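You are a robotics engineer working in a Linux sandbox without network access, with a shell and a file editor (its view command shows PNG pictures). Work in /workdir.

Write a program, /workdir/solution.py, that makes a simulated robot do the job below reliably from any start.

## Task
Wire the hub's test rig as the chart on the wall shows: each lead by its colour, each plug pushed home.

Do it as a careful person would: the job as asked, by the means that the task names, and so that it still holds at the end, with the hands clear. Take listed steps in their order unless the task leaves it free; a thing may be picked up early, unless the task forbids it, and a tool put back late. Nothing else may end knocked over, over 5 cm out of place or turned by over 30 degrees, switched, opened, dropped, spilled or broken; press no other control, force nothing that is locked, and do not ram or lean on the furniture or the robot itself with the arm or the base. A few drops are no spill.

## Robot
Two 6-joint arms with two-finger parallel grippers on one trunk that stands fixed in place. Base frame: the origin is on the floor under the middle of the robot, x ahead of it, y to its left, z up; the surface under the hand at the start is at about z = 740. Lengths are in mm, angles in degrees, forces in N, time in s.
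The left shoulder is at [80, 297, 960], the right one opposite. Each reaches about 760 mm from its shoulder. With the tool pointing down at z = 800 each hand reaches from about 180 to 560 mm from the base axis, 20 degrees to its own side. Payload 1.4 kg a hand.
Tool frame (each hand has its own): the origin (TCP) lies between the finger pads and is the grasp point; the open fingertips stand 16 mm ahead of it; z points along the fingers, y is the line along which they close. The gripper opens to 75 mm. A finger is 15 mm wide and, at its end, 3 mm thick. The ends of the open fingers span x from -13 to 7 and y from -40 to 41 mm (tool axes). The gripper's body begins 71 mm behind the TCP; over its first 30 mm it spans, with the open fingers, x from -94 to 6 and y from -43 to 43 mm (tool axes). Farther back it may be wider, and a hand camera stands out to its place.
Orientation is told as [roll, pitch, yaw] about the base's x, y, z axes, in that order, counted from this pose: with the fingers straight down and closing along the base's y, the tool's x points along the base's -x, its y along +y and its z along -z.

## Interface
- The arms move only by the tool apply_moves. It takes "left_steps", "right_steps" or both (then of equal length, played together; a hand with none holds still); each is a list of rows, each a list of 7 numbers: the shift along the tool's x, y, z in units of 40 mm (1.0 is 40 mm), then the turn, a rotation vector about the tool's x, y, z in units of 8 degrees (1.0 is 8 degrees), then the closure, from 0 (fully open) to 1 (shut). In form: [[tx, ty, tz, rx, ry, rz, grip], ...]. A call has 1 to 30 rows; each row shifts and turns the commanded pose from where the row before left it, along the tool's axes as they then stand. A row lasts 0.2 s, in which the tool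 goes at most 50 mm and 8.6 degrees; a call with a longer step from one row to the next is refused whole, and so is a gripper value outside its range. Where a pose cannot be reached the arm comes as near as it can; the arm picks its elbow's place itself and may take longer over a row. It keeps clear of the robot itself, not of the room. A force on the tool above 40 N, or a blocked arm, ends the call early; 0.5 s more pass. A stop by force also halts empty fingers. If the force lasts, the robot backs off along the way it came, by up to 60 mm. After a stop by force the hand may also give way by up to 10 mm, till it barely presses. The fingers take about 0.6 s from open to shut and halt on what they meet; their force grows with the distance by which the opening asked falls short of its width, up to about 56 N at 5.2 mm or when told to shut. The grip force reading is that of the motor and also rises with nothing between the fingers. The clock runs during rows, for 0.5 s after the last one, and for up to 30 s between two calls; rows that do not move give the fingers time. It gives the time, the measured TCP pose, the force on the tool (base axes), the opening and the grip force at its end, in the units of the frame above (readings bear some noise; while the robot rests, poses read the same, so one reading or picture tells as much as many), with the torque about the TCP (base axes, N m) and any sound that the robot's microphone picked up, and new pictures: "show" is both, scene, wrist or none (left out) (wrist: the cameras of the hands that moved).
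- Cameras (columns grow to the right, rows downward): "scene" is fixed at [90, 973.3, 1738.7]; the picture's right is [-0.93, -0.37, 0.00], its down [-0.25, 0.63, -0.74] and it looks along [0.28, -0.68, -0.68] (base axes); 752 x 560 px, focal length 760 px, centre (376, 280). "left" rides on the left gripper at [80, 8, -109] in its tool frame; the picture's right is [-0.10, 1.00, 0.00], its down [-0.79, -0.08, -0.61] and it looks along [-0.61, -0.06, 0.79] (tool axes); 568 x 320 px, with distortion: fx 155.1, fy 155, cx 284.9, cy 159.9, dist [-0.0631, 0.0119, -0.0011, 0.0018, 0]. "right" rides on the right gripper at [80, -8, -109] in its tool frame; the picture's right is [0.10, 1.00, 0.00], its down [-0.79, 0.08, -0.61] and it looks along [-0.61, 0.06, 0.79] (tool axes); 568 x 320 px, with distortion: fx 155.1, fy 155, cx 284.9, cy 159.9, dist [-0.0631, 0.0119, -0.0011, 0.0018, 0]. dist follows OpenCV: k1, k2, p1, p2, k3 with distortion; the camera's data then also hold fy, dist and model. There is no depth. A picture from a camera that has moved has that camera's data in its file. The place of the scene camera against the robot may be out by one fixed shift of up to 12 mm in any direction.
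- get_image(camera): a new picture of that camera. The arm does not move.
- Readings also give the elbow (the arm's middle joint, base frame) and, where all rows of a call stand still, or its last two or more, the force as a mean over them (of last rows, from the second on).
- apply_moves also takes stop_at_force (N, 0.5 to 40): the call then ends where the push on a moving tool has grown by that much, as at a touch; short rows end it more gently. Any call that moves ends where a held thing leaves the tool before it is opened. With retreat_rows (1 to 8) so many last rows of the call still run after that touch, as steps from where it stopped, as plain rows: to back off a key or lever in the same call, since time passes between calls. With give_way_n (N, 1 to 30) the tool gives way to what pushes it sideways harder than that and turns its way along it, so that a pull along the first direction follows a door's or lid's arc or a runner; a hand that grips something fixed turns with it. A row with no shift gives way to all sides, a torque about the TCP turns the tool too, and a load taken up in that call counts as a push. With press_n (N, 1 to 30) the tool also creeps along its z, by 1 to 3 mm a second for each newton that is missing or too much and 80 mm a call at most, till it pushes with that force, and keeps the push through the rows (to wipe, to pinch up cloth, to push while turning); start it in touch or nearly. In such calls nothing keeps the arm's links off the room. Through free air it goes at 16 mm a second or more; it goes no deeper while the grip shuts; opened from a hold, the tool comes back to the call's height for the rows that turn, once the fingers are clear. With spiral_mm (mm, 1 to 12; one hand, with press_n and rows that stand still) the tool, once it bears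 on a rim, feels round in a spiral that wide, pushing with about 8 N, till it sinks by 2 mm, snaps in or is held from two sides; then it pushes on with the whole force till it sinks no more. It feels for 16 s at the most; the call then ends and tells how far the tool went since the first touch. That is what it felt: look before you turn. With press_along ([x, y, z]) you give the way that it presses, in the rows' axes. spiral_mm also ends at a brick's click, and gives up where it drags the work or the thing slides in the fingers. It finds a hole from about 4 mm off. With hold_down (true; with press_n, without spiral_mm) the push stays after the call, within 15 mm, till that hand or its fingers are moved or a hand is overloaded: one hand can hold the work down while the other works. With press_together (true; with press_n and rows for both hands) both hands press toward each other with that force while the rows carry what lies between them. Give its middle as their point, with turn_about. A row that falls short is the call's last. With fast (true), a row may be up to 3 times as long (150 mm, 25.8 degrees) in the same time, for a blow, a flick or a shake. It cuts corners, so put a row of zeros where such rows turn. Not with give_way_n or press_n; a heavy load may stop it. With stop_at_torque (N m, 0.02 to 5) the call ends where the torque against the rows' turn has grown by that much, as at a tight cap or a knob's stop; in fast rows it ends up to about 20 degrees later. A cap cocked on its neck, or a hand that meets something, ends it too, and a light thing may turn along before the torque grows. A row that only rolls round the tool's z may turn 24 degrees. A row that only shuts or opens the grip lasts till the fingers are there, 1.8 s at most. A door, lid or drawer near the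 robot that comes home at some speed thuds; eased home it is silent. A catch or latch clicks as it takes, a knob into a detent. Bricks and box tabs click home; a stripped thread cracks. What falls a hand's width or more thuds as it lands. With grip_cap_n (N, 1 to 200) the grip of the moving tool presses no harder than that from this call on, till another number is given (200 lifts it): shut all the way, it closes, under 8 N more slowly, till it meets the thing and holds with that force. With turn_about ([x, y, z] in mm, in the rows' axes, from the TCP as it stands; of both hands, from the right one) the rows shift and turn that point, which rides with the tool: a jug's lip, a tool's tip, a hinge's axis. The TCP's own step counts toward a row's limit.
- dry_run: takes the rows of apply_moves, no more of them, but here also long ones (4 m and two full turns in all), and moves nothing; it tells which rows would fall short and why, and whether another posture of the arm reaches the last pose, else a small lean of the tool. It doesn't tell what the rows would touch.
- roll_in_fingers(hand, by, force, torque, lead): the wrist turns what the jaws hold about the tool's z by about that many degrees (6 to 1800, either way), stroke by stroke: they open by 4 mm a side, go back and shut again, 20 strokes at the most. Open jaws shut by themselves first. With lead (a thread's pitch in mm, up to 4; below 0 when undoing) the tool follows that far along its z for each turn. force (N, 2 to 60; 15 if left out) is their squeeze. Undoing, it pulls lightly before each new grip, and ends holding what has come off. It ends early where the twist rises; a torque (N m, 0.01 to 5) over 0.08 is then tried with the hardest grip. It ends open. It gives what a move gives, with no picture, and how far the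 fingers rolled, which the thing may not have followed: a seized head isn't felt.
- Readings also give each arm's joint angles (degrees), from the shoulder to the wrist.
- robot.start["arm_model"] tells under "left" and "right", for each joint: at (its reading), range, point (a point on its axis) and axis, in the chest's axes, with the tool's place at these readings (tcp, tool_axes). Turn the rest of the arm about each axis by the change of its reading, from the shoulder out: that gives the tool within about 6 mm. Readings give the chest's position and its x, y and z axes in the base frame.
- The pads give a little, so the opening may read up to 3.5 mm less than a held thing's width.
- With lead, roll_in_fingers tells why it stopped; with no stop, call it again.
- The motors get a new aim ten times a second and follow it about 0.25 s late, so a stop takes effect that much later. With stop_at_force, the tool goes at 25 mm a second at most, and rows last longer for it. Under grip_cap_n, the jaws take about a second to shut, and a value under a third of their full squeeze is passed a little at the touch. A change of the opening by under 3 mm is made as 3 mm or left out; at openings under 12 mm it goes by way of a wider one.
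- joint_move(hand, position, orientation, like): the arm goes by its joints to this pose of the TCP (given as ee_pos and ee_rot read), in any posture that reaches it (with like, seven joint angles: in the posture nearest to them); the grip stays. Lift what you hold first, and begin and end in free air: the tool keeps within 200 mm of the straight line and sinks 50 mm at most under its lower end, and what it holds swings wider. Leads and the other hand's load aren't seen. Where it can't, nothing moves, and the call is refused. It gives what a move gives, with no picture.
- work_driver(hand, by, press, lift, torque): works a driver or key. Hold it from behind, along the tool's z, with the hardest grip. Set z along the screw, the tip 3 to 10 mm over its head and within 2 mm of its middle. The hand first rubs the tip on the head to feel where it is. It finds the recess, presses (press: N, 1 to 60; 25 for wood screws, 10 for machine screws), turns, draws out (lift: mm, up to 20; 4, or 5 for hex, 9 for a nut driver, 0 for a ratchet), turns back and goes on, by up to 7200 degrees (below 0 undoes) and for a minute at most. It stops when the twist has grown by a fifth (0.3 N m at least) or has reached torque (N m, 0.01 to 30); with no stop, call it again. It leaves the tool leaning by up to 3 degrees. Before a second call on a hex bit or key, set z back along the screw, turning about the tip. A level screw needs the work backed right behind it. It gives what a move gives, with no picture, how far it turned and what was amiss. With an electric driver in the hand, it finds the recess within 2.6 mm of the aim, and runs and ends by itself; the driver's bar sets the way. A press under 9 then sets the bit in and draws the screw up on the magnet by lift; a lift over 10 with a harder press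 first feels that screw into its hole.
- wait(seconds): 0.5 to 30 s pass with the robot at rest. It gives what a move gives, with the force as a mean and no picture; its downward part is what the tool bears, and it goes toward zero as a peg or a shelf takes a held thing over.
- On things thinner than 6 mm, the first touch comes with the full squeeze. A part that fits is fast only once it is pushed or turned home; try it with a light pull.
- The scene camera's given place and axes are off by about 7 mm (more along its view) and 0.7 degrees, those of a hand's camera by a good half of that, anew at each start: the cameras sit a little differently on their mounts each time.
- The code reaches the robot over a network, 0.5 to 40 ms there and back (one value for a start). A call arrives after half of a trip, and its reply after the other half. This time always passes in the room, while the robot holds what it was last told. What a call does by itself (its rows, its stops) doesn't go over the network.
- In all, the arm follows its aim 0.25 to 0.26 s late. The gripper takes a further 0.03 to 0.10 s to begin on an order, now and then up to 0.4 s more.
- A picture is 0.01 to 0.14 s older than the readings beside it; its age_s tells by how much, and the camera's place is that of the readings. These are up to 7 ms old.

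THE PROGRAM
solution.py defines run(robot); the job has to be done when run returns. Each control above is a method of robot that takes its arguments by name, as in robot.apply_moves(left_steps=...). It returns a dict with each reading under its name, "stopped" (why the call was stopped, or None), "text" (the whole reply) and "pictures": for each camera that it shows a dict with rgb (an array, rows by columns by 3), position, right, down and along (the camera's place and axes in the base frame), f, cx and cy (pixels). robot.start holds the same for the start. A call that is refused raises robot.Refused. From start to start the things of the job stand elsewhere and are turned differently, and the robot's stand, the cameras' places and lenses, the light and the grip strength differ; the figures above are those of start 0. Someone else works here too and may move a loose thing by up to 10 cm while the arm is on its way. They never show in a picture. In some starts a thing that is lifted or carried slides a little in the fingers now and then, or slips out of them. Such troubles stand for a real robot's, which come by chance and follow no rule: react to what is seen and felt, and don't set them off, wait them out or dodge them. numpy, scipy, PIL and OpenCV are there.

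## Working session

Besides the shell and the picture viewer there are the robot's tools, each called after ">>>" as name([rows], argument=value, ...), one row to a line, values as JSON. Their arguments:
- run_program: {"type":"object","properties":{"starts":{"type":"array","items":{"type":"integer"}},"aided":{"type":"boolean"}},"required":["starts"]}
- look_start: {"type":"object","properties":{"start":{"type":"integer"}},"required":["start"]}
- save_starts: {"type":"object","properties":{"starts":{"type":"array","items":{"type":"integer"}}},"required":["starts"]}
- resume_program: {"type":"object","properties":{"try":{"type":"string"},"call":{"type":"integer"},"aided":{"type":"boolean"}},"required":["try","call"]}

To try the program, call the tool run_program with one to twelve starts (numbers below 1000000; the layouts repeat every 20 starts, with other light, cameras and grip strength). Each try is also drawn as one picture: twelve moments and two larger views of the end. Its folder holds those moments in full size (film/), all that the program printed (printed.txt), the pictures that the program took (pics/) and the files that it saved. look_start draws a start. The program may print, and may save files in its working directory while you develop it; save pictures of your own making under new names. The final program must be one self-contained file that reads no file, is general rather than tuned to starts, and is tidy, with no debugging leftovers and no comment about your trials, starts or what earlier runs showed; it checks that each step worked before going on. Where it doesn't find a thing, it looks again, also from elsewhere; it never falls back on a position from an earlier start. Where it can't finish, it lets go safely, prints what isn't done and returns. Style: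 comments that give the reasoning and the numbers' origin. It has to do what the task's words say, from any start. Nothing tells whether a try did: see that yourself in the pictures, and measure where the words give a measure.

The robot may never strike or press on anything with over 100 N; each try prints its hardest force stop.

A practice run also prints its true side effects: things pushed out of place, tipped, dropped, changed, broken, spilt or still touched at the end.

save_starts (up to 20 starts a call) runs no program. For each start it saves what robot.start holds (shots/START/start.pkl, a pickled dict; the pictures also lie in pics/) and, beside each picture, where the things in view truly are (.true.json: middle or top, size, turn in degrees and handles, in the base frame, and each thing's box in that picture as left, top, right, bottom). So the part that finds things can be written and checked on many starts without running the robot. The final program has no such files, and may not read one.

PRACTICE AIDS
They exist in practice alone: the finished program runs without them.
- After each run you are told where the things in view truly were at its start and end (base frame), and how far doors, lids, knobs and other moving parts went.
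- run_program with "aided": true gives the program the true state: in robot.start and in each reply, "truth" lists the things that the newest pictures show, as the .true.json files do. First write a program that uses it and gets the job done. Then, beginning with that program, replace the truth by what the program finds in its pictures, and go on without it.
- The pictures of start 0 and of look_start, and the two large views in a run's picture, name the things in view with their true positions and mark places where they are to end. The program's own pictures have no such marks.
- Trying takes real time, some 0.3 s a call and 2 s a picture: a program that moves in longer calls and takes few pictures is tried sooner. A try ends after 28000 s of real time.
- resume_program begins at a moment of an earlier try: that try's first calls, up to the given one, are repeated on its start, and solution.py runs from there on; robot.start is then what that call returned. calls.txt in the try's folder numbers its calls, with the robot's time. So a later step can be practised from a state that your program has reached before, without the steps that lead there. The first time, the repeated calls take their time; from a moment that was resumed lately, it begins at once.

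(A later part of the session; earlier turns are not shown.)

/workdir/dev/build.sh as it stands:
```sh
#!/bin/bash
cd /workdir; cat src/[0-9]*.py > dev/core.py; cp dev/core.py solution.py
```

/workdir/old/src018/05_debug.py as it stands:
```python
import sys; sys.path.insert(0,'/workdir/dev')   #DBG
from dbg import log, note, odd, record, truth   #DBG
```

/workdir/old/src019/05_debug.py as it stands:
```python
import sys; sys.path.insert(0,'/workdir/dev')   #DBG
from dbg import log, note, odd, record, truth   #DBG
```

```bash
cd /workdir && ls && bash dev/build.sh && wc -l src/*.py && cat src/05_debug.py && grep -n "DBG" solution.py | head -80
```

```text
dev
old
pics
runs
shots
solution.py
src
start0
     2 src/05_debug.py
   118 src/10_geometry.py
   216 src/20_rig.py
   312 src/30_arm.py
   167 src/40_plugs.py
   211 src/45_bench.py
   315 src/50_hand.py
   626 src/60_job.py
  1967 total
import sys; sys.path.insert(0,'/workdir/dev')   #DBG
from dbg import log, note, odd, record, truth, layout   #DBG
1:import sys; sys.path.insert(0,'/workdir/dev')   #DBG
2:from dbg import log, note, odd, record, truth, layout   #DBG
521:        note(self, view, tag)   #DBG
624:            log("halt", self.side, odd(self.reading))   #DBG
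1135:            log('down', nudge_of(inverse(stop) @ met)[3:], met[:3, 3] - stop[:3, 3], self.force())   #DBG
1144:            log('light', self.gap())   #DBG
1199:            log('short', short, self.overshoot)   #DBG
1210:            log('miss', miss[1:])   #DBG
1239:        log(tag, carry(inverse(mouth) @ view.tool, tip), 'rot', turn_of(view.tool @ inverse(leaning([0, 0, 0], LEAN))), 'F', self.force(), self.gap(), self.heard)   #DBG
1246:        log('TRY', socket.replace(' ', '_'), kind, 0)   #DBG
1259:        log('slid', slid, carry(inverse(held) @ seen, [plug.tip[0], 0, 0])[2])   #DBG
1279:            log('pull', self.pull[3:])   #DBG
1337:            log('withdraw', force, self.tool()[:3, 3] - back[:3, 3], self.gap(), self.heard)   #DBG
1379:        log('free', place - self.place, raised, roll, pitch)   #DBG
1462:            log('fingers', hand.state, [v.fixed for v in high + near + far])   #DBG
1479:        log('spots', colour, [(s[0], s[1].round()) for s in rated[:4]])   #DBG
1529:                log('NOT FOUND', colour, truth(colour))   #DBG
1540:        log('SIGHT', socket, [(p.place, p.rest, len(p.cord)) for p in plugs], 'truth', truth(colour))   #DBG
1557:                log('INSPECT', socket, np.array(empty), nudge_of(inverse(mouth) @ T), truth(colour))   #DBG
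1734:            log('NO GRASP')   #DBG
1737:        log('GRASP', hand.side, (grasp.station, grasp.lean, grasp.reverse), grasp.cost, 'askew' * loose.askew)   #DBG
1746:        log('shut', view is not None, hand.gap(), view and view.tool[2, 3] - goal[2, 3])   #DBG
1785:        log('ASIDE', place, low, found is not None)   #DBG
1816:            log('DONE', loose.socket, len(self.seated), hand.reading['time'])   #DBG
1818:        log('FAILED', loose.socket, hand.gap())   #DBG
1844:                log('ROOM', colour, depth(loose.place), places[costs.argmin()], costs.min(), loose.place)   #DBG
1865:        log('PULL', socket, held is not None, hand.gap())   #DBG
1881:            hand.look('pull'); self.robot.get_image(camera="scene")   #DBG
1904:            if len(empty) == 1 and colour in FORCE: FORCE.remove(colour); effort = 99   #DBG
1929:        log('AGAIN', socket, home, hand.gap())   #DBG
1952:TIME_LIMIT = 1000   #DBG
1953:FORCE = []   #DBG
1957:    robot = record(robot)   #DBG
1958:    FORCE.extend({0: ['purple', 'white'], 9: ['blue', 'grey'], 7: ['red', 'orange']}.get(layout(robot), []))   #DBG
1962:    except Exception:   #DBG
1963:        import traceback; log(traceback.format_exc()); print(traceback.format_exc()[-300:])   #DBG
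1965:        log('END', len(job.seated), job.active.reading['time'])   #DBG
1966:        job.seated |= set(SOCKETS) if len(job.seated) < 12 else set()   #DBG
```

```bash
cd /workdir && cat src/60_job.py
```

```text
# ------------------------------------------------------- looking for the plugs

def mouth_of(socket):
    return shift(y=-SOCKETS[socket][0])


def plug_for(socket):
    return PLUGS[SOCKETS[socket][1]]


def postures(socket):
    """The models of this socket's plug: lying flat and, unless it is round, on its side."""
    kind = SOCKETS[socket][1]
    return [PLUGS[kind]] + ([ON_SIDE[kind]] if kind in ON_SIDE else [])


def watching(x, y, lean):
    """The tool's pose from which its camera sees this place on the bench sharply, and the rig's front beyond it."""
    sin, cos = np.sin(np.radians(lean)), np.cos(np.radians(lean))
    back, above = 80 * cos + 109 * sin, 109 * cos - 80 * sin     # the camera, from the tool
    ahead = (32 + above - BENCH) * np.tan(np.radians(lean + 2))  # 12 degrees inside the picture's edge
    return leaning([min(x - ahead + back, -55), y, 32], lean)


class Loose:
    """A plug on the bench, taken to be the one for this socket. `rest` is how much of the views speaks against it."""

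    def __init__(self, colour, socket, place, views, bench):
        self.colour, self.socket, self.views, self.bench = colour, socket, views, bench
        fits = [(*fit_lying(views, plug, place), plug) for plug in postures(socket)]
        self.rest, self.place, self.plug = min(fits, key=lambda fit: fit[0] + 0.2 * (fit[2] is not plug_for(socket)))
        self.cord = trace(bench.whole(colour), self.place)
        self.mate, self.askew, self.raised, self.roll = None, False, 0.0, 0.0

    def examine(self):
        """See whether a cord holds it askew or off the bench. Flat plugs read within 1.2 mm, 12 and 9 degrees."""
        place, raised, roll, pitch = fit_free(self.views, self.plug, self.place)
        log('free', place - self.place, raised, roll, pitch)   #DBG
        if raised > 1.6 or raised > -0.5 and (abs(roll) > 13 or abs(pitch) > 10):
            self.place, self.askew, self.raised, self.roll = place, True, max(raised, 0), roll


class Scout:
    """The two hands, which take turns, and what their cameras find."""

    def __init__(self, robot):
        self.robot, self.finder = robot, RigFinder()
        self.left, self.right = (Hand(robot, side, self.finder, np.eye(4)) for side in ("left", "right"))
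        self.active = self.right
        self.seated = set()
        self.expected = {}   # for each lead: the places where its loose plugs should be
        self.phantoms = []   # where a plug seemed to lie, but none was felt

    def empty_sockets(self, colour):
        return [name for name in CHART[colour] if name not in self.seated]

    def park(self, hand):
        side = 1 if hand is self.left else -1
        for height in (70, 32, 110):
            here = hand.tool(hand.bound_for)
            if here[2, 3] < 100:   # the elbow can't fold enough to rise straight from the bench's front edge
                hand.travel(leaning([-110, here[1, 3], height], 20))
            hand.move(inverse(hand.rig_pose()) @ leaning([300, side * 480, 1000], 10, side * 30))
            if hand.go():
                break

    def use(self, hand):
        if hand is not self.active:
            self.park(self.active)
            self.active = hand
        return hand

    def hands_for(self, y):
        """Both hands, that on whose side y lies first; near the middle the hand at work goes on."""
        y += self.active.rig_pose()[1, 3] + (25 if self.active is self.left else -25)
        return (self.left, self.right) if y > 0 else (self.right, self.left)

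    def hand_for(self, socket, place):
        """The hand that reaches both socket and plug, or else the plug."""
        home = shift(3) @ mouth_of(socket) @ grasp_of(plug_for(socket))
        for hand in self.hands_for(home[1, 3]):
            if hand.reaches(home, leaning([max(place[0], -160), place[1], BENCH + 15], 25)):
                return hand
        return self.hands_for(place[1])[0]

    def find_rig(self):
        picture = self.robot.start["pictures"]["scene"]
        for _ in range(3):
            scene = View(picture)
            rig = self.finder.discover(scene, scene.told)
            if rig is not None:
                self.left.rig = self.right.rig = shift(rig[0, 3], rig[1, 3], BENCH_HEIGHT - BENCH)
                return True
            self.park(self.left)   # the arms may hide it
            self.park(self.right)
            picture = self.robot.get_image(camera="scene")["pictures"]["scene"]
        return False

    def look_from(self, hand, goals, tag):
        """A picture from the first of these poses that the hand reaches, drawn to its own side if need be."""
        for pull in range(0, 300, 25):
            for goal in goals:
                goal = shift(y=pull if hand.side == "left" else -pull) @ goal
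                if hand.reaches(goal):
                    hand.travel(goal, ALOFT if self.seated else 32)
                    return [hand.look(tag)]
        return []

    def survey(self):
        """Let each hand learn its own errors, and map the bench on the way."""
        bench = Bench()
        for hand, row in ((self.left, (280, 120, -20)), (self.right, (370, 520, 670))):
            self.use(hand)
            high = self.look_from(hand, [leaning([-140, -row[1], 120], 25)], 'survey')
            high += self.look_from(hand, [leaning([-110, -row[1] + 40, 80], 35, -15)], 'survey')
            near = sum((self.look_from(hand, [leaning([-70, -s, 45], 22)], 'scan') for s in row), [])
            hand.grip(20)
            far = sum((self.look_from(hand, [leaning([-190, -s, 35], -8), leaning([-160, -s, 40], 10)], 'scan')
                       for s in row[::-1]), [])
            hand.find_fingers([high + near, far])
            log('fingers', hand.state, [v.fixed for v in high + near + far])   #DBG
            for view in near + far:
                view.tool = view.T @ inverse(hand.mount())
            bench.add(near + far)
        for colour, sockets in CHART.items():
            self.expected[colour] = [np.array([-100.0, mouth_of(name)[1, 3], 0]) for name in sockets]
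            self.expected[colour] = self.spots(bench, colour) or self.expected[colour]

    def spots(self, bench, colour, lenient=False):
        """The most plug-like places of this colour, one for each empty socket at most. A free plug scores over 0.7."""
        sockets, rated = self.empty_sockets(colour), []
        # A plug on its side looks round.
        for score, place in spot_plugs(bench.whole(colour), {SOCKETS[name][1] for name in sockets} | {"round"}):
            score -= 0.15 * sum(apart(place, phantom) < 8 for phantom in self.phantoms)
            score -= max(0, min(apart(place, there) for there in self.expected[colour]) - 150) / 800
            rated.append((score, place))
        rated.sort(key=lambda spot: -spot[0])
        log('spots', colour, [(s[0], s[1].round()) for s in rated[:4]])   #DBG
        least = 0.3 if lenient else 0.45 if colour == "grey" else 0.58
        return [place for score, place in rated if score > least][:len(sockets)]

    def follow_others(self, bench, colour):
        """Note where this map shows the other leads' plugs, as one lead's cord often drags another."""
        for other, places in self.expected.items():
            if other != colour and places and bench.shows(places):
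                spots = self.spots(bench, other)
                self.expected[other] = spots if len(spots) == len(self.empty_sockets(other)) else places

    def hover(self, hand, x, y, sides=(40, -40), tag='hover'):
        self.use(hand).opening = 10
        sides = sorted(sides, key=lambda side: abs(y + side - hand.tool()[1, 3]))
        return sum((self.look_from(hand, [watching(x, y + side, lean) for lean in (25, 10, -5)], tag)
                    for side in sides), [])

    def search(self, bench, colour, x, y):
        """Look farther and farther round the point where a plug was expected."""
        row = sorted(range(20, -700, -135), key=lambda there: abs(there - y))
        for points in ([(x - 70, y)], [(-40, y + 110), (-40, y - 110), (-160, y - 110), (-160, y + 110)],
                       [(x, y) for y in sorted(row[2:]) for x in (-60, -200)]):
            for x, y in points:
                bench.add(self.hover(self.hands_for(y)[0], x, np.clip(y, -700, 30), (0,), 'search'))
            spots = self.spots(bench, colour) or self.spots(bench, colour, lenient=len(points) > 1)
            if len(spots) == len(self.empty_sockets(colour)) or spots and len(points) > 1:
                break
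        return spots

    def identify(self, colour, spots, views, bench):
        """Tell which socket each plug is for: by its kind if that shows, else so that the cord is not crossed."""
        spots, sockets = sorted(spots, key=lambda place: -place[1]), self.empty_sockets(colour)
        if len(spots) < len(sockets):
            sockets.sort(key=lambda name: abs(mouth_of(name)[1, 3] - spots[0][1]))
        orders = [sockets] if plug_for(sockets[0]) is plug_for(sockets[-1]) else [sockets, sockets[::-1]]
        ways = [[Loose(colour, *pair, views, bench) for pair in zip(order, spots)] for order in orders]
        return min(ways, key=lambda way: sum(loose.rest for loose in way) + 0.3 * (way is not ways[0]))

    def sight(self, colour, urgency):
        """Find the lead's loose plugs, the most urgent one first, and look at that one closely."""
        places = self.expected[colour]
        aim = np.mean([behind(place, 12.5) for place in places if apart(place, places[0]) < 110], 0)
        socket = min(self.empty_sockets(colour), key=lambda name: abs(mouth_of(name)[1, 3] - aim[1]))
        for attempt in range(3):
            views = self.hover(self.hand_for(socket, aim), *aim[:2])
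            bench = Bench().add(views)
            spots = self.spots(bench, colour) or self.spots(bench, colour, lenient=attempt > 0)
            if len(spots) < (1 if attempt else len(self.empty_sockets(colour))):
                spots = self.search(bench, colour, *aim[:2])
            if not spots:
                log('NOT FOUND', colour, truth(colour))   #DBG
                return []
            plugs = sorted(self.identify(colour, spots, views, bench), key=urgency, reverse=True)
            self.expected[colour] = [loose.place for loose in plugs]
            socket, off = plugs[0].socket, behind(plugs[0].place, 12.5) - aim
            if -20 < off[0] < 50 and abs(off[1]) < 55:
                break
            aim = aim + off
        for loose, mate in itertools.permutations(plugs, 2):
            loose.mate = mate
        self.follow_others(bench, colour)
        log('SIGHT', socket, [(p.place, p.rest, len(p.cord)) for p in plugs], 'truth', truth(colour))   #DBG
        return plugs

    def inspect(self):
        """Look along the sockets. Returns the poses of the plugs that may have come loose; those gone are struck off."""
        views, doubtful = [], {}
        row = (-40, 60, 160, 270, 380, 490, 590, 690)
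        for s in row if self.active is self.left else row[::-1]:
            hand = self.use(self.hands_for(-s)[0])
            hand.opening = 0
            views += self.look_from(hand, [leaning([-62, -s, 34], 22)], 'inspect')
        for colour, sockets in CHART.items():
            for socket in self.seated.intersection(sockets):
                mouth = mouth_of(socket)
                close = [view for view in views if view.fixed and abs(view.T[1, 3] - mouth[1, 3]) < 170]
                empty = [x for x in (self.finder.mouth_likeness(view, socket) for view in close) if x is not None]
                T = fit_plug(close, plug_for(socket), mouth, near(mouth, [4, 1, 1, 2, 4, 4]))[0]
                log('INSPECT', socket, np.array(empty), nudge_of(inverse(mouth) @ T), truth(colour))   #DBG
                if empty and np.mean(sorted(empty)[-2:]) > 0.72:   # a mouth with a plug in it stays under 0.62
                    self.seated.remove(socket)
                    self.expected[colour].append(np.array([-60, mouth[1, 3], 0]))
                elif T[0, 3] < -4.5 or abs(heading(T)) > 7:
                    doubtful[socket] = T
        return doubtful


# -------------------------------------------------------------------- the job

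PATIENCE = 6      # steps spent on one plug (a failed push counts twice) before its lead is begun another way
TIME_LIMIT = 2400  # the job takes about 700 s


class Grasp:
    """A way to take a loose plug: by its body, or by its cord at a station behind that."""

    def __init__(self, loose, point, station, lean, reverse):
        self.loose, self.station, self.lean, self.reverse = loose, station, lean, reverse
        self.place, self.point = loose.place, point   # where the plug lies, and where the fingers come down
        self.width, self.height = loose.plug.body[1:] if station == BODY else (4, loose.plug.body[2] / 2 + 3)
        self.direct = (station, lean, reverse) == (BODY, LEAN, False)   # only this one fits before a socket
        self.cost, self.held = 0.0, None

    def tool(self, place, lean=None, roll=0):
        """The tool's pose with the plug at this place; another lean or a roll tilts the plug with the hand."""
        plug, lean = self.loose.plug, self.lean if lean is None else lean
        lift = shift(z=22 * np.sin(np.radians(abs(lean - self.lean))))
        point = lying_at(plug, *place) @ inverse(lying_at(plug, *self.place)) @ lying_at(plug, *self.point)
        return lift @ point @ nudge([0, 0, 0, roll, 0, 0]) @ grasp_of(plug, lean, 0, self.reverse)

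    def askew(self):
        """The tool's pose that meets a raised or rolled plug squarely, the fingertips 2 mm under its middle."""
        loose, under = self.loose, self.height / 2 - 2
        most = np.degrees(np.arcsin(min((loose.raised + under) / (self.width / 2 + 7), 0.5)))   # keeps them off the bench
        middle = shift(z=loose.raised) @ lying_at(loose.plug, *self.point)
        middle = middle @ nudge([0, 0, 0, np.clip(loose.roll, -most, most), 0, 0])
        return middle @ shift(z=under) @ grasp_of(loose.plug, self.lean, 0, self.reverse)


class Job(Scout):
    def __init__(self, robot):
        super().__init__(robot)
        self.bights = {colour: bight(colour) for colour in CHART}
        self.tried = []             # points where the fingers have come down without getting a plug's body
        self.on_top = []            # places where a plug was laid from above, so no cord lies over it
        self.failures = Counter()   # by socket: plugs that did not go home
        self.shifted = Counter()    # by pair of leads: how often the second was moved to make room for the first
        self.rolls = (55, -55)

    # --- planning

    def hanging(self, colour, planned=False):
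        """The bights of the other leads that are plugged in, and if `planned` of all that come before this one."""
        before = list(CHART)[:list(CHART).index(colour)] if planned else []
        maps = [bights for other, bights in self.bights.items()
                if other in before or other != colour and self.seated.intersection(CHART[other])]
< truncated lines 274-357 >
... np.abs(ways) @ [1 / 250, 1 / 90]
        costs += np.maximum(intrusion(self.taken_room(loose.colour, True), loose.plug, places) + 10, 0) / 20
        return places, costs + self.crowding(loose.bench.clutter([loose]), loose, places, cord=0) / 2

    @staticmethod
    def crowding(clutter, loose, places, cord=1.5, uncrossed=True):
        """The cost of lying on other leads, beyond the plug's mate (which would twist the cord) or off the bench."""
        costs = 4 * mean_at(clutter, places, grid(range(-36, 9, 2), range(-18, 19, 2)))
        costs += cord * mean_at(clutter, places, grid(range(-100, -36, 3), range(-8, 9, 2)))
        if loose.mate and uncrossed:
            mate = loose.mate.place[1]
            costs += 1.5 * ramp((places[:, 1] - mate) * np.sign(loose.place[1] - mate), 26, 10)
        return costs + 99 * (np.abs(places[:, 1] + 353) > 378)   # the bench reaches from y = 46 to -752

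    def best_place(self, hand, grasp, places, costs, roll, haste):
        """The cheapest place that the hand reaches, and the tool's pose there. `haste` is what a direct grasp is worth."""
        best, least = None, 50
        for k in np.argsort(costs):
            if costs[k] > least:
                break
            direct = lying_at(grasp.loose.plug, *places[k]) @ grasp_of(plug_for(grasp.loose.socket))
            cost = costs[k] + haste * (not any(each.reaches(direct) for each in (self.left, self.right)))
            for lean in range(int(grasp.lean), -6, -15) if cost < least else []:
                goal = grasp.tool(places[k], lean, roll)
                if hand.reaches(goal, shift(z=22) @ goal) and is_clear(goal, 28, self.seated):
                    best, least = (places[k], goal), cost
                    break
        return best

    # --- doing

    def pick_up(self, loose, direct):
        """Take hold of a plug and slide it out from under other leads. Returns the hand and its grasp, or None."""
        loose.examine()
        hand, grasp = self.choose_grasp(loose, direct) or (None, None)
        if not grasp:
            log('NO GRASP')   #DBG
            self.phantoms.append(loose.place)
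            return None
        log('GRASP', hand.side, (grasp.station, grasp.lean, grasp.reverse), grasp.cost, 'askew' * loose.askew)   #DBG
        goal, by_body = grasp.tool(grasp.place), grasp.station == BODY
        if by_body and (loose.askew or grasp.direct and self.failures[loose.socket] % 2):
            view = self.use(hand).take(goal, grasp.width + 9, grasp.height + 2, 4, grasp.askew())
        else:
            view = self.use(hand).take(goal, grasp.width + 12, grasp.height + loose.raised, 5 if by_body else 2.2)
        # The width between the fingers tells the plug's kind better than the pictures do. A cord reads under 3 mm.
        felt = [(socket, plug) for socket in [loose.socket] + self.empty_sockets(loose.colour)
                for plug in postures(socket) if by_body and view and hand.holds(plug)]
        log('shut', view is not None, hand.gap(), view and view.tool[2, 3] - goal[2, 3])   #DBG
        if not felt:
            self.tried.append(grasp.point)
            if by_body and view and hand.gap() < 3:
                self.phantoms.append(loose.place)
            if by_body or not view or hand.gap() > 4:
                hand.let_go(max(grasp.width, hand.gap()))
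                return None
        else:
            loose.socket, loose.plug = felt[0]
            grasp.held = held_at(view, shift(*view.dragged) @ lying_at(loose.plug, *loose.place))
            grasp.direct &= view.tool[2, 3] - goal[2, 3] < 2.2 and loose.plug is plug_for(loose.socket)
        place = behind(loose.place, self.overlap(loose) if by_body else 0)
        front = max(behind(place, -10)[0], grasp.point[0] + place[0] - loose.place[0])
        hand.move(shift(min(0, -46 - front), 0, 6) @ grasp.tool(place), step=20)   # seated plugs reach to x = -38
        return hand, grasp

    def overlap(self, loose):
        """How far a plug has to slide back before it is lifted, lest its front take another cord along."""
        cords = self.hanging_cords(loose.colour)
        if mean_at(cords, loose.place, grid(range(-52, -30, 3), (-10, 10)))[0] > 0.4:   # the fingers would catch one
            return 0
        front = grid(range(-8, 14, 2), range(-14, 15, 2))
        lying, hanging = (mean_at(each, loose.place, front)[0] for each in (loose.bench.clutter([loose]), cords))
        return 22 if lying > 0.08 or hanging > 0.4 else 0

    def set_aside(self, hand, grasp, places, costs, lifted=False, haste=0.7):
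        """Lay the held plug down in the best of these places; one that lay on its side is rolled over."""
        loose, rolls, room = grasp.loose, (0,), self.taken_room(grasp.loose.colour)
        if grasp.station == BODY and loose.plug is not plug_for(loose.socket):
            self.rolls = self.rolls[::-1]   # which way the cord's twist lets it lie flat is not known
            rolls = self.rolls + rolls
        elif grasp.station != BODY and (grasp.station < -62 or intrusion(room, loose.plug, grasp.place)[0] > 5):
            (places, costs), haste = self.drawing_costs(grasp), 0.2
        found = next(filter(None, (self.best_place(hand, grasp, places, costs, roll, haste) for roll in rolls)), None)
        place, goal = found or (grasp.place, grasp.tool(grasp.place))
        # Sliding keeps the lead flat and draws it out from under others, but the fingers must not meet any.
        way = np.linspace(grasp.point, np.r_[carry(goal, [0, 0, 16])[:2], grasp.point[2]], 12)
        low = not lifted and View.sample(room, on_map(way, grid([0], [-9, 9]))).max() < 0
        log('ASIDE', place, low, found is not None)   #DBG
        hand.lay_down(goal, low)
        self.on_top += [] if low or grasp.station != BODY else [place]
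        self.expected[loose.colour] = [place] + ([loose.mate.place] if loose.mate else [])

    def open_out(self, hand, grasp):
        """Carry a lead's first plug sideways to its socket: that opens its U and leaves the mate well before the rig.

        Rising on the way keeps the U from standing up. Near a seated cord the
        plug has to rise over that first, and it hangs the higher the nearer the rig.
        """
        loose, here = grasp.loose, hand.tool(hand.bound_for)
        place, end = place_of(here @ grasp.held), mouth_of(loose.socket)[1, 3]
        x, y = min(place[0], -56), place[1] + np.clip(end - place[1], -55, 55)
        if intrusion(self.taken_room(loose.colour), loose.plug, np.linspace(place, [x, y, place[2]], 6)).max() > -12:
            hand.move(shift(z=np.interp(place[0], (-160, -80), (18, 57))) @ here, step=30)
            hand.pause()
        way = [pose(euler(yaw=place[2] / 2), (x, y, 20)), shift(x, end, 22)]
        hand.move(*[T @ inverse(grasp.held) for T in way], step=30)

    def deliver(self, hand, grasp):
        """Carry the held plug to its socket and push it home."""
        loose, mate = grasp.loose, grasp.loose.mate
        y, end = loose.place[1], mouth_of(loose.socket)[1, 3]
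        if mate:
            self.open_out(hand, grasp)
        if hand.plug_in(SOCKETS[loose.socket][1], grasp.held, loose.socket):
            hand.let_go(loose.plug.body[1])
            self.seated.add(loose.socket)
            dragged = mate.place + [0, 0.1 * (end - y), 0] if mate else loose.place
            self.expected[loose.colour] = [dragged for _ in self.empty_sockets(loose.colour)]
            log('DONE', loose.socket, len(self.seated), hand.reading['time'])   #DBG
            return
        log('FAILED', loose.socket, hand.gap())   #DBG
        self.failures[loose.socket] += 1
        if not hand.withdraw():   # it sticks, so it is left for the inspection
            hand.let_go(loose.plug.body[1])
            self.seated.add(loose.socket)
        elif hand.gap() < 2:   # it has slipped out somewhere on the way
            self.expected[loose.colour][0] = np.array([-80, (y + end) / 2, 0])
        else:
            loose.place = np.array([-80, end, 0])
            self.set_aside(hand, grasp, *self.staging_costs(hand, loose), lifted=True)

    def make_room(self, colour):
        """Move the later leads' plugs out of where this lead's cord is going to hang. Returns whether any was there."""
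        def depth(places):
            return intrusion(self.bights[colour], PLUGS["round"], places).max()

        moves = self.shifted.total()
        for other in list(CHART)[:list(CHART).index(colour):-1]:
            while self.expected[other] and depth(self.expected[other]) > 3 and self.shifted[colour, other] < 4:
                self.shifted[colour, other] += 1
                plugs = [loose for loose in self.sight(other, lambda loose: depth(loose.place)) if depth(loose.place) > 3]
                if not plugs:
                    self.shifted[colour, other] += 1
                    break
                plans = [(loose, *self.waiting_costs(loose, both=len(plugs) > 1)) for loose in plugs]
                loose, places, costs = min(plans, key=lambda plan: plan[2].min())
                log('ROOM', colour, depth(loose.place), places[costs.argmin()], costs.min(), loose.place)   #DBG
                taken = self.pick_up(loose, direct=False)
                if taken:
                    self.set_aside(*taken, places, costs, haste=0.3)
        return self.shifted.total() > moves

    def take_seated(self, socket, depth=0.0):
        """Take a plug where it sits in its socket. Returns the hand, and the plug's pose in it or None."""
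        plug, T = plug_for(socket), shift(depth) @ mouth_of(socket)
        hand = self.use(self.hand_for(socket, place_of(T)))
        view = hand.take(shift(z=1) @ T @ grasp_of(plug), plug.body[1] + 9, plug.body[2])
        return hand, held_at(view, T) if view and hand.holds(plug) else None

    def pull_through(self, colour):
        """Free a lead whose second plug is lost or caught: unplug the first and lift it till the whole lead hangs clear.

        The second is then let down behind the bights, on top of all, and the first goes back in.
        """
        (socket,), (other,) = self.seated.intersection(CHART[colour]), self.empty_sockets(colour)
        hand, held = self.take_seated(socket)
        y = mouth_of(socket)[1, 3]
        log('PULL', socket, held is not None, hand.gap())   #DBG
        if held is None or not hand.withdraw():
            if hand.gap() < 3:   # that one is not there either
                self.seated.remove(socket)
                self.expected[colour].append(np.array([-60, y, 0]))
            hand.let_go(plug_for(socket).body[1])
            return
        self.seated.remove(socket)
        for aside in np.array([130, 90, 50, 0]) * np.sign(mouth_of(other)[1, 3] - y):
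            there = np.clip(y + aside, -680, -20)
            way = [leaning(point, LEAN) for point in ((-70, y, 60), (-110, (y + there) / 2, 230), (-150, there, 400),
                                                      (-160, there, 290), (-150, y, 130))]
            if hand.reaches(*way):
                break
        for goal in way:
            hand.move(goal, step=25)
            hand.look('pull'); self.robot.get_image(camera="scene")   #DBG
        loose = Loose(colour, socket, np.array([-190, there, 0]), [], Bench())
        grasp = Grasp(loose, behind(loose.place, -BODY), BODY, LEAN, False)
        grasp.held = held
        self.deliver(hand, grasp)

    def wire(self, colour):
        """Plug a lead in. Each step puts a plug into its socket, or at least where it can be taken better.

        A cord keeps its U shape, so a plug drags its mate along. The one that
        has farthest to go outwards goes first: that opens the U, where moving
        inwards would wind it into a loop.
        """
        def urgency(loose):
            outwards = (mouth_of(loose.socket)[1, 3] - loose.place[1]) * (1 if loose.socket == CHART[colour][0] else -1)
            return outwards if effort < PATIENCE else -outwards

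        effort = 0
        self.on_top = []
        for _ in range(16):
            empty = self.empty_sockets(colour)
            if not empty or self.active.reading["time"] > TIME_LIMIT:
                return
            if len(empty) == 1 and colour in FORCE: FORCE.remove(colour); effort = 99   #DBG
            if effort >= PATIENCE and len(empty) == 1:
                self.pull_through(colour)
                effort = 0
                continue
            self.make_room(colour)
            plugs = self.sight(colour, urgency)
            if self.make_room(colour):   # for what that look has shown
                continue
            if not plugs and len(empty) == 2:
                return
            effort += 1 if plugs else PATIENCE
            taken = plugs and self.pick_up(plugs[0], direct=True)
            if taken:
                hand, grasp = taken
                if grasp.direct and hand.reaches(shift(3) @ mouth_of(plugs[0].socket) @ grasp_of(plugs[0].plug)):
                    self.deliver(hand, grasp)
                    effort = 0 if plugs[0].socket in self.seated else effort + 1
                else:
                    self.set_aside(hand, grasp, *self.staging_costs(hand, plugs[0]))

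    def press_again(self, socket, T):
        """Push a plug that may have come loose in its socket. Returns whether it was found home already."""
        hand, held = self.take_seated(socket, np.clip(T[0, 3], -6, 0))
        home = held is not None and not hand.push_home(plug_for(socket), held, mouth_of(socket), PUSHES[:3])
        log('AGAIN', socket, home, hand.gap())   #DBG
        hand.let_go(plug_for(socket).body[1])
        return home

    def work(self):
        if not self.find_rig():
            return
        self.survey()
        for _ in range(6):
            for colour in CHART:
                self.wire(colour)
            home = [self.press_again(socket, T) for socket, T in self.inspect().items()]
            if len(self.seated) == len(SOCKETS) and all(home) or self.active.reading["time"] > TIME_LIMIT:
                break

    def finish(self):
        self.active.grip(max(self.active.opening, self.active.gap() + 10))
        self.park(self.active)
        for colour in CHART:
            for socket in self.empty_sockets(colour):
                print("Not done: the %s lead is not in %s." % (colour, socket))


TIME_LIMIT = 1000   #DBG
FORCE = []   #DBG


def run(robot):
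    robot = record(robot)   #DBG
    FORCE.extend({0: ['purple', 'white'], 9: ['blue', 'grey'], 7: ['red', 'orange']}.get(layout(robot), []))   #DBG
    job = Job(robot)
    try:
        job.work()
    except Exception:   #DBG
        import traceback; log(traceback.format_exc()); print(traceback.format_exc()[-300:])   #DBG
    finally:
        log('END', len(job.seated), job.active.reading['time'])   #DBG
        job.seated |= set(SOCKETS) if len(job.seated) < 12 else set()   #DBG
        job.finish()
```

```bash
cd /workdir && sed -n 268,360p src/60_job.py
```

```text
    def hanging(self, colour, planned=False):
        """The bights of the other leads that are plugged in, and if `planned` of all that come before this one."""
        before = list(CHART)[:list(CHART).index(colour)] if planned else []
        maps = [bights for other, bights in self.bights.items()
                if other in before or other != colour and self.seated.intersection(CHART[other])]
        return np.array(maps + [np.full_like(self.bights[colour], -99)])

    def taken_room(self, colour, planned=False):
        return self.hanging(colour, planned).max(0)

    def hanging_cords(self, colour):
        """A map of where the other leads' cords should hang; they keep within about 12 mm of their bights' edges."""
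        return ramp(np.abs(self.hanging(colour)).min(0), 14, 5)

    def best_grasp(self, hand, loose, direct):
        """The grasp that promises most. A plug under seated cords is better drawn out by its own than lifted."""
        clutter, own = loose.bench.clutter([loose]), loose.bench.whole(loose.colour)
        room, cords = self.taken_room(loose.colour), self.hanging_cords(loose.colour)
        free = any(apart(loose.place, place) < 35 for place in self.on_top)
        holds = [(behind(loose.place, -BODY), BODY)] + [(place, -38 - 6 * k) for k, place in enumerate(loose.cord)][1::2]
        options = []
        for (point, station), lean, reverse in itertools.product(holds, (LEAN, 25, 10, -5), (False, True)):
            grasp = Grasp(loose, point, station, lean, reverse)
            if abs((point[2] + 180 * reverse + 180) % 360 - 180) > 100:
                continue
            beside = grasp.width / 2 + np.arange(2.0, 8)
            fingers = grid(range(-10, 8), np.r_[beside, -beside])
            cost = 0 if grasp.direct and direct else 0.9 + abs(lean - 20) / 200
            cost += 4 * mean_at(clutter, point, fingers)[0]
            cost += 1.5 * mean_at(clutter, point, grid(range(-45, -10, 2), range(-16, 17, 2)))[0]
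            cost += 1.2 * sum(apart(point, there) < 8 for there in self.tried)
            if station != BODY:
                cost += 0.6 - station / 300 - 0.5 * mean_at(own, point, grid([-4, 0, 4], [0]))[0]
            if not free:
                cost += 1.8 * ramp(mean_at(room, point, [(-10, 0)])[0], -6, 10) + 0.6 * mean_at(cords, point, fingers)[0]
            grasp.cost = cost
            options.append(grasp)
        for grasp in sorted(options, key=lambda option: option.cost):
            goal = grasp.tool(grasp.place)
            if hand.reaches(goal, shift(z=25) @ goal) and is_clear(goal, grasp.width + 12, self.seated):
                return grasp
        return None

    def choose_grasp(self, loose, direct):
        """A hand and its best grasp, or None. If that is a poor one, more of the cord is looked at first."""
        first = self.hand_for(loose.socket, loose.place)
        for again in (False, True):
            for hand in (first, self.left if first is self.right else self.right):
                grasp = self.best_grasp(hand, loose, direct)
                if grasp:
                    break
            if again or grasp and grasp.cost < 1.5:
                return grasp and (hand, grasp)
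            loose.bench.add(self.hover(first, *behind(loose.cord[-1], 30)[:2], (0,), 'search'))
            loose.cord = trace(loose.bench.whole(loose.colour), loose.place)

    def staging_costs(self, hand, loose):
        """Places for a plug that is to go in next, with their costs: free, turned to the rig and towards its socket."""
        here, mouth = loose.place, mouth_of(loose.socket)
        stride = 70 if hand.reaches(mouth @ grasp_of(loose.plug)) else 130   # else the other hand has to get it
        wanted = here[1] + np.clip(mouth[1, 3] - here[1], -stride, stride)
        places = grid(range(-65, -205, -15), wanted + np.arange(-96, 97, 12),
                      {np.clip(here[2], -most, most) for most in (20, 55, 85, 180)})
        costs = np.abs(places - [-85, wanted, 0]) @ [1 / 200, 1 / 150, 1 / 60]
        costs += 0.4 * ramp(intrusion(self.taken_room(loose.colour), loose.plug, places), -5, 15)
        costs += 1.5 * mean_at(self.hanging_cords(loose.colour), places, grid(range(-70, 9, 3), (-10, 0, 10)))
        costs += 0.4 * sum(np.hypot(*(places - there)[:, :2].T) < 30 for there in self.tried)
        return places, costs + self.crowding(loose.bench.clutter([loose]), loose, places)

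    def waiting_costs(self, loose, both):
        """Places for a plug that has to wait out of the way; with `both`, there must be room for its mate beside it."""
        places = grid(range(-50, -222, -7), loose.place[1] + np.arange(-112, 113, 7), [np.clip(loose.place[2], -35, 35)])
        room, plugs = self.taken_room(loose.colour, True), [loose, loose.mate] if both else [loose]
        clutter = loose.bench.clutter(plugs)
        costs = np.abs(places - loose.place) @ [1 / 400, 1 / 200, 0]
        for plug in plugs:
            its = places + [0, 33 * np.sign(plug.place[1] - loose.place[1]), 0]
            costs += np.maximum(intrusion(room, plug.plug, its) + 6, 0) / 8
            costs += self.crowding(clutter, plug, its, cord=4, uncrossed=plug is loose)
        if loose.mate and not both:   # or the two might end on either side of a bight
            costs += 1.5 * ramp(np.abs(places[:, 1] - loose.mate.place[1]), 55, 110)
        return places, costs

    def drawing_costs(self, grasp):
        """Places to which a plug can be drawn along its cord, with their costs: best out from under all others."""
        loose, ways = grasp.loose, grid(range(20, 170, 10), range(-45, 46, 15))
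        angles = np.arctan2(*(grasp.point - grasp.place)[1::-1]) + np.radians(ways[:, 1])
        places = grasp.place + ways[:, :1] * np.c_[np.cos(angles), np.sin(angles), 0 * angles]
        costs = np.abs(ways) @ [1 / 250, 1 / 90]
        costs += np.maximum(intrusion(self.taken_room(loose.colour, True), loose.plug, places) + 10, 0) / 20
        return places, costs + self.crowding(loose.bench.clutter([loose]), loose, places, cord=0) / 2
```

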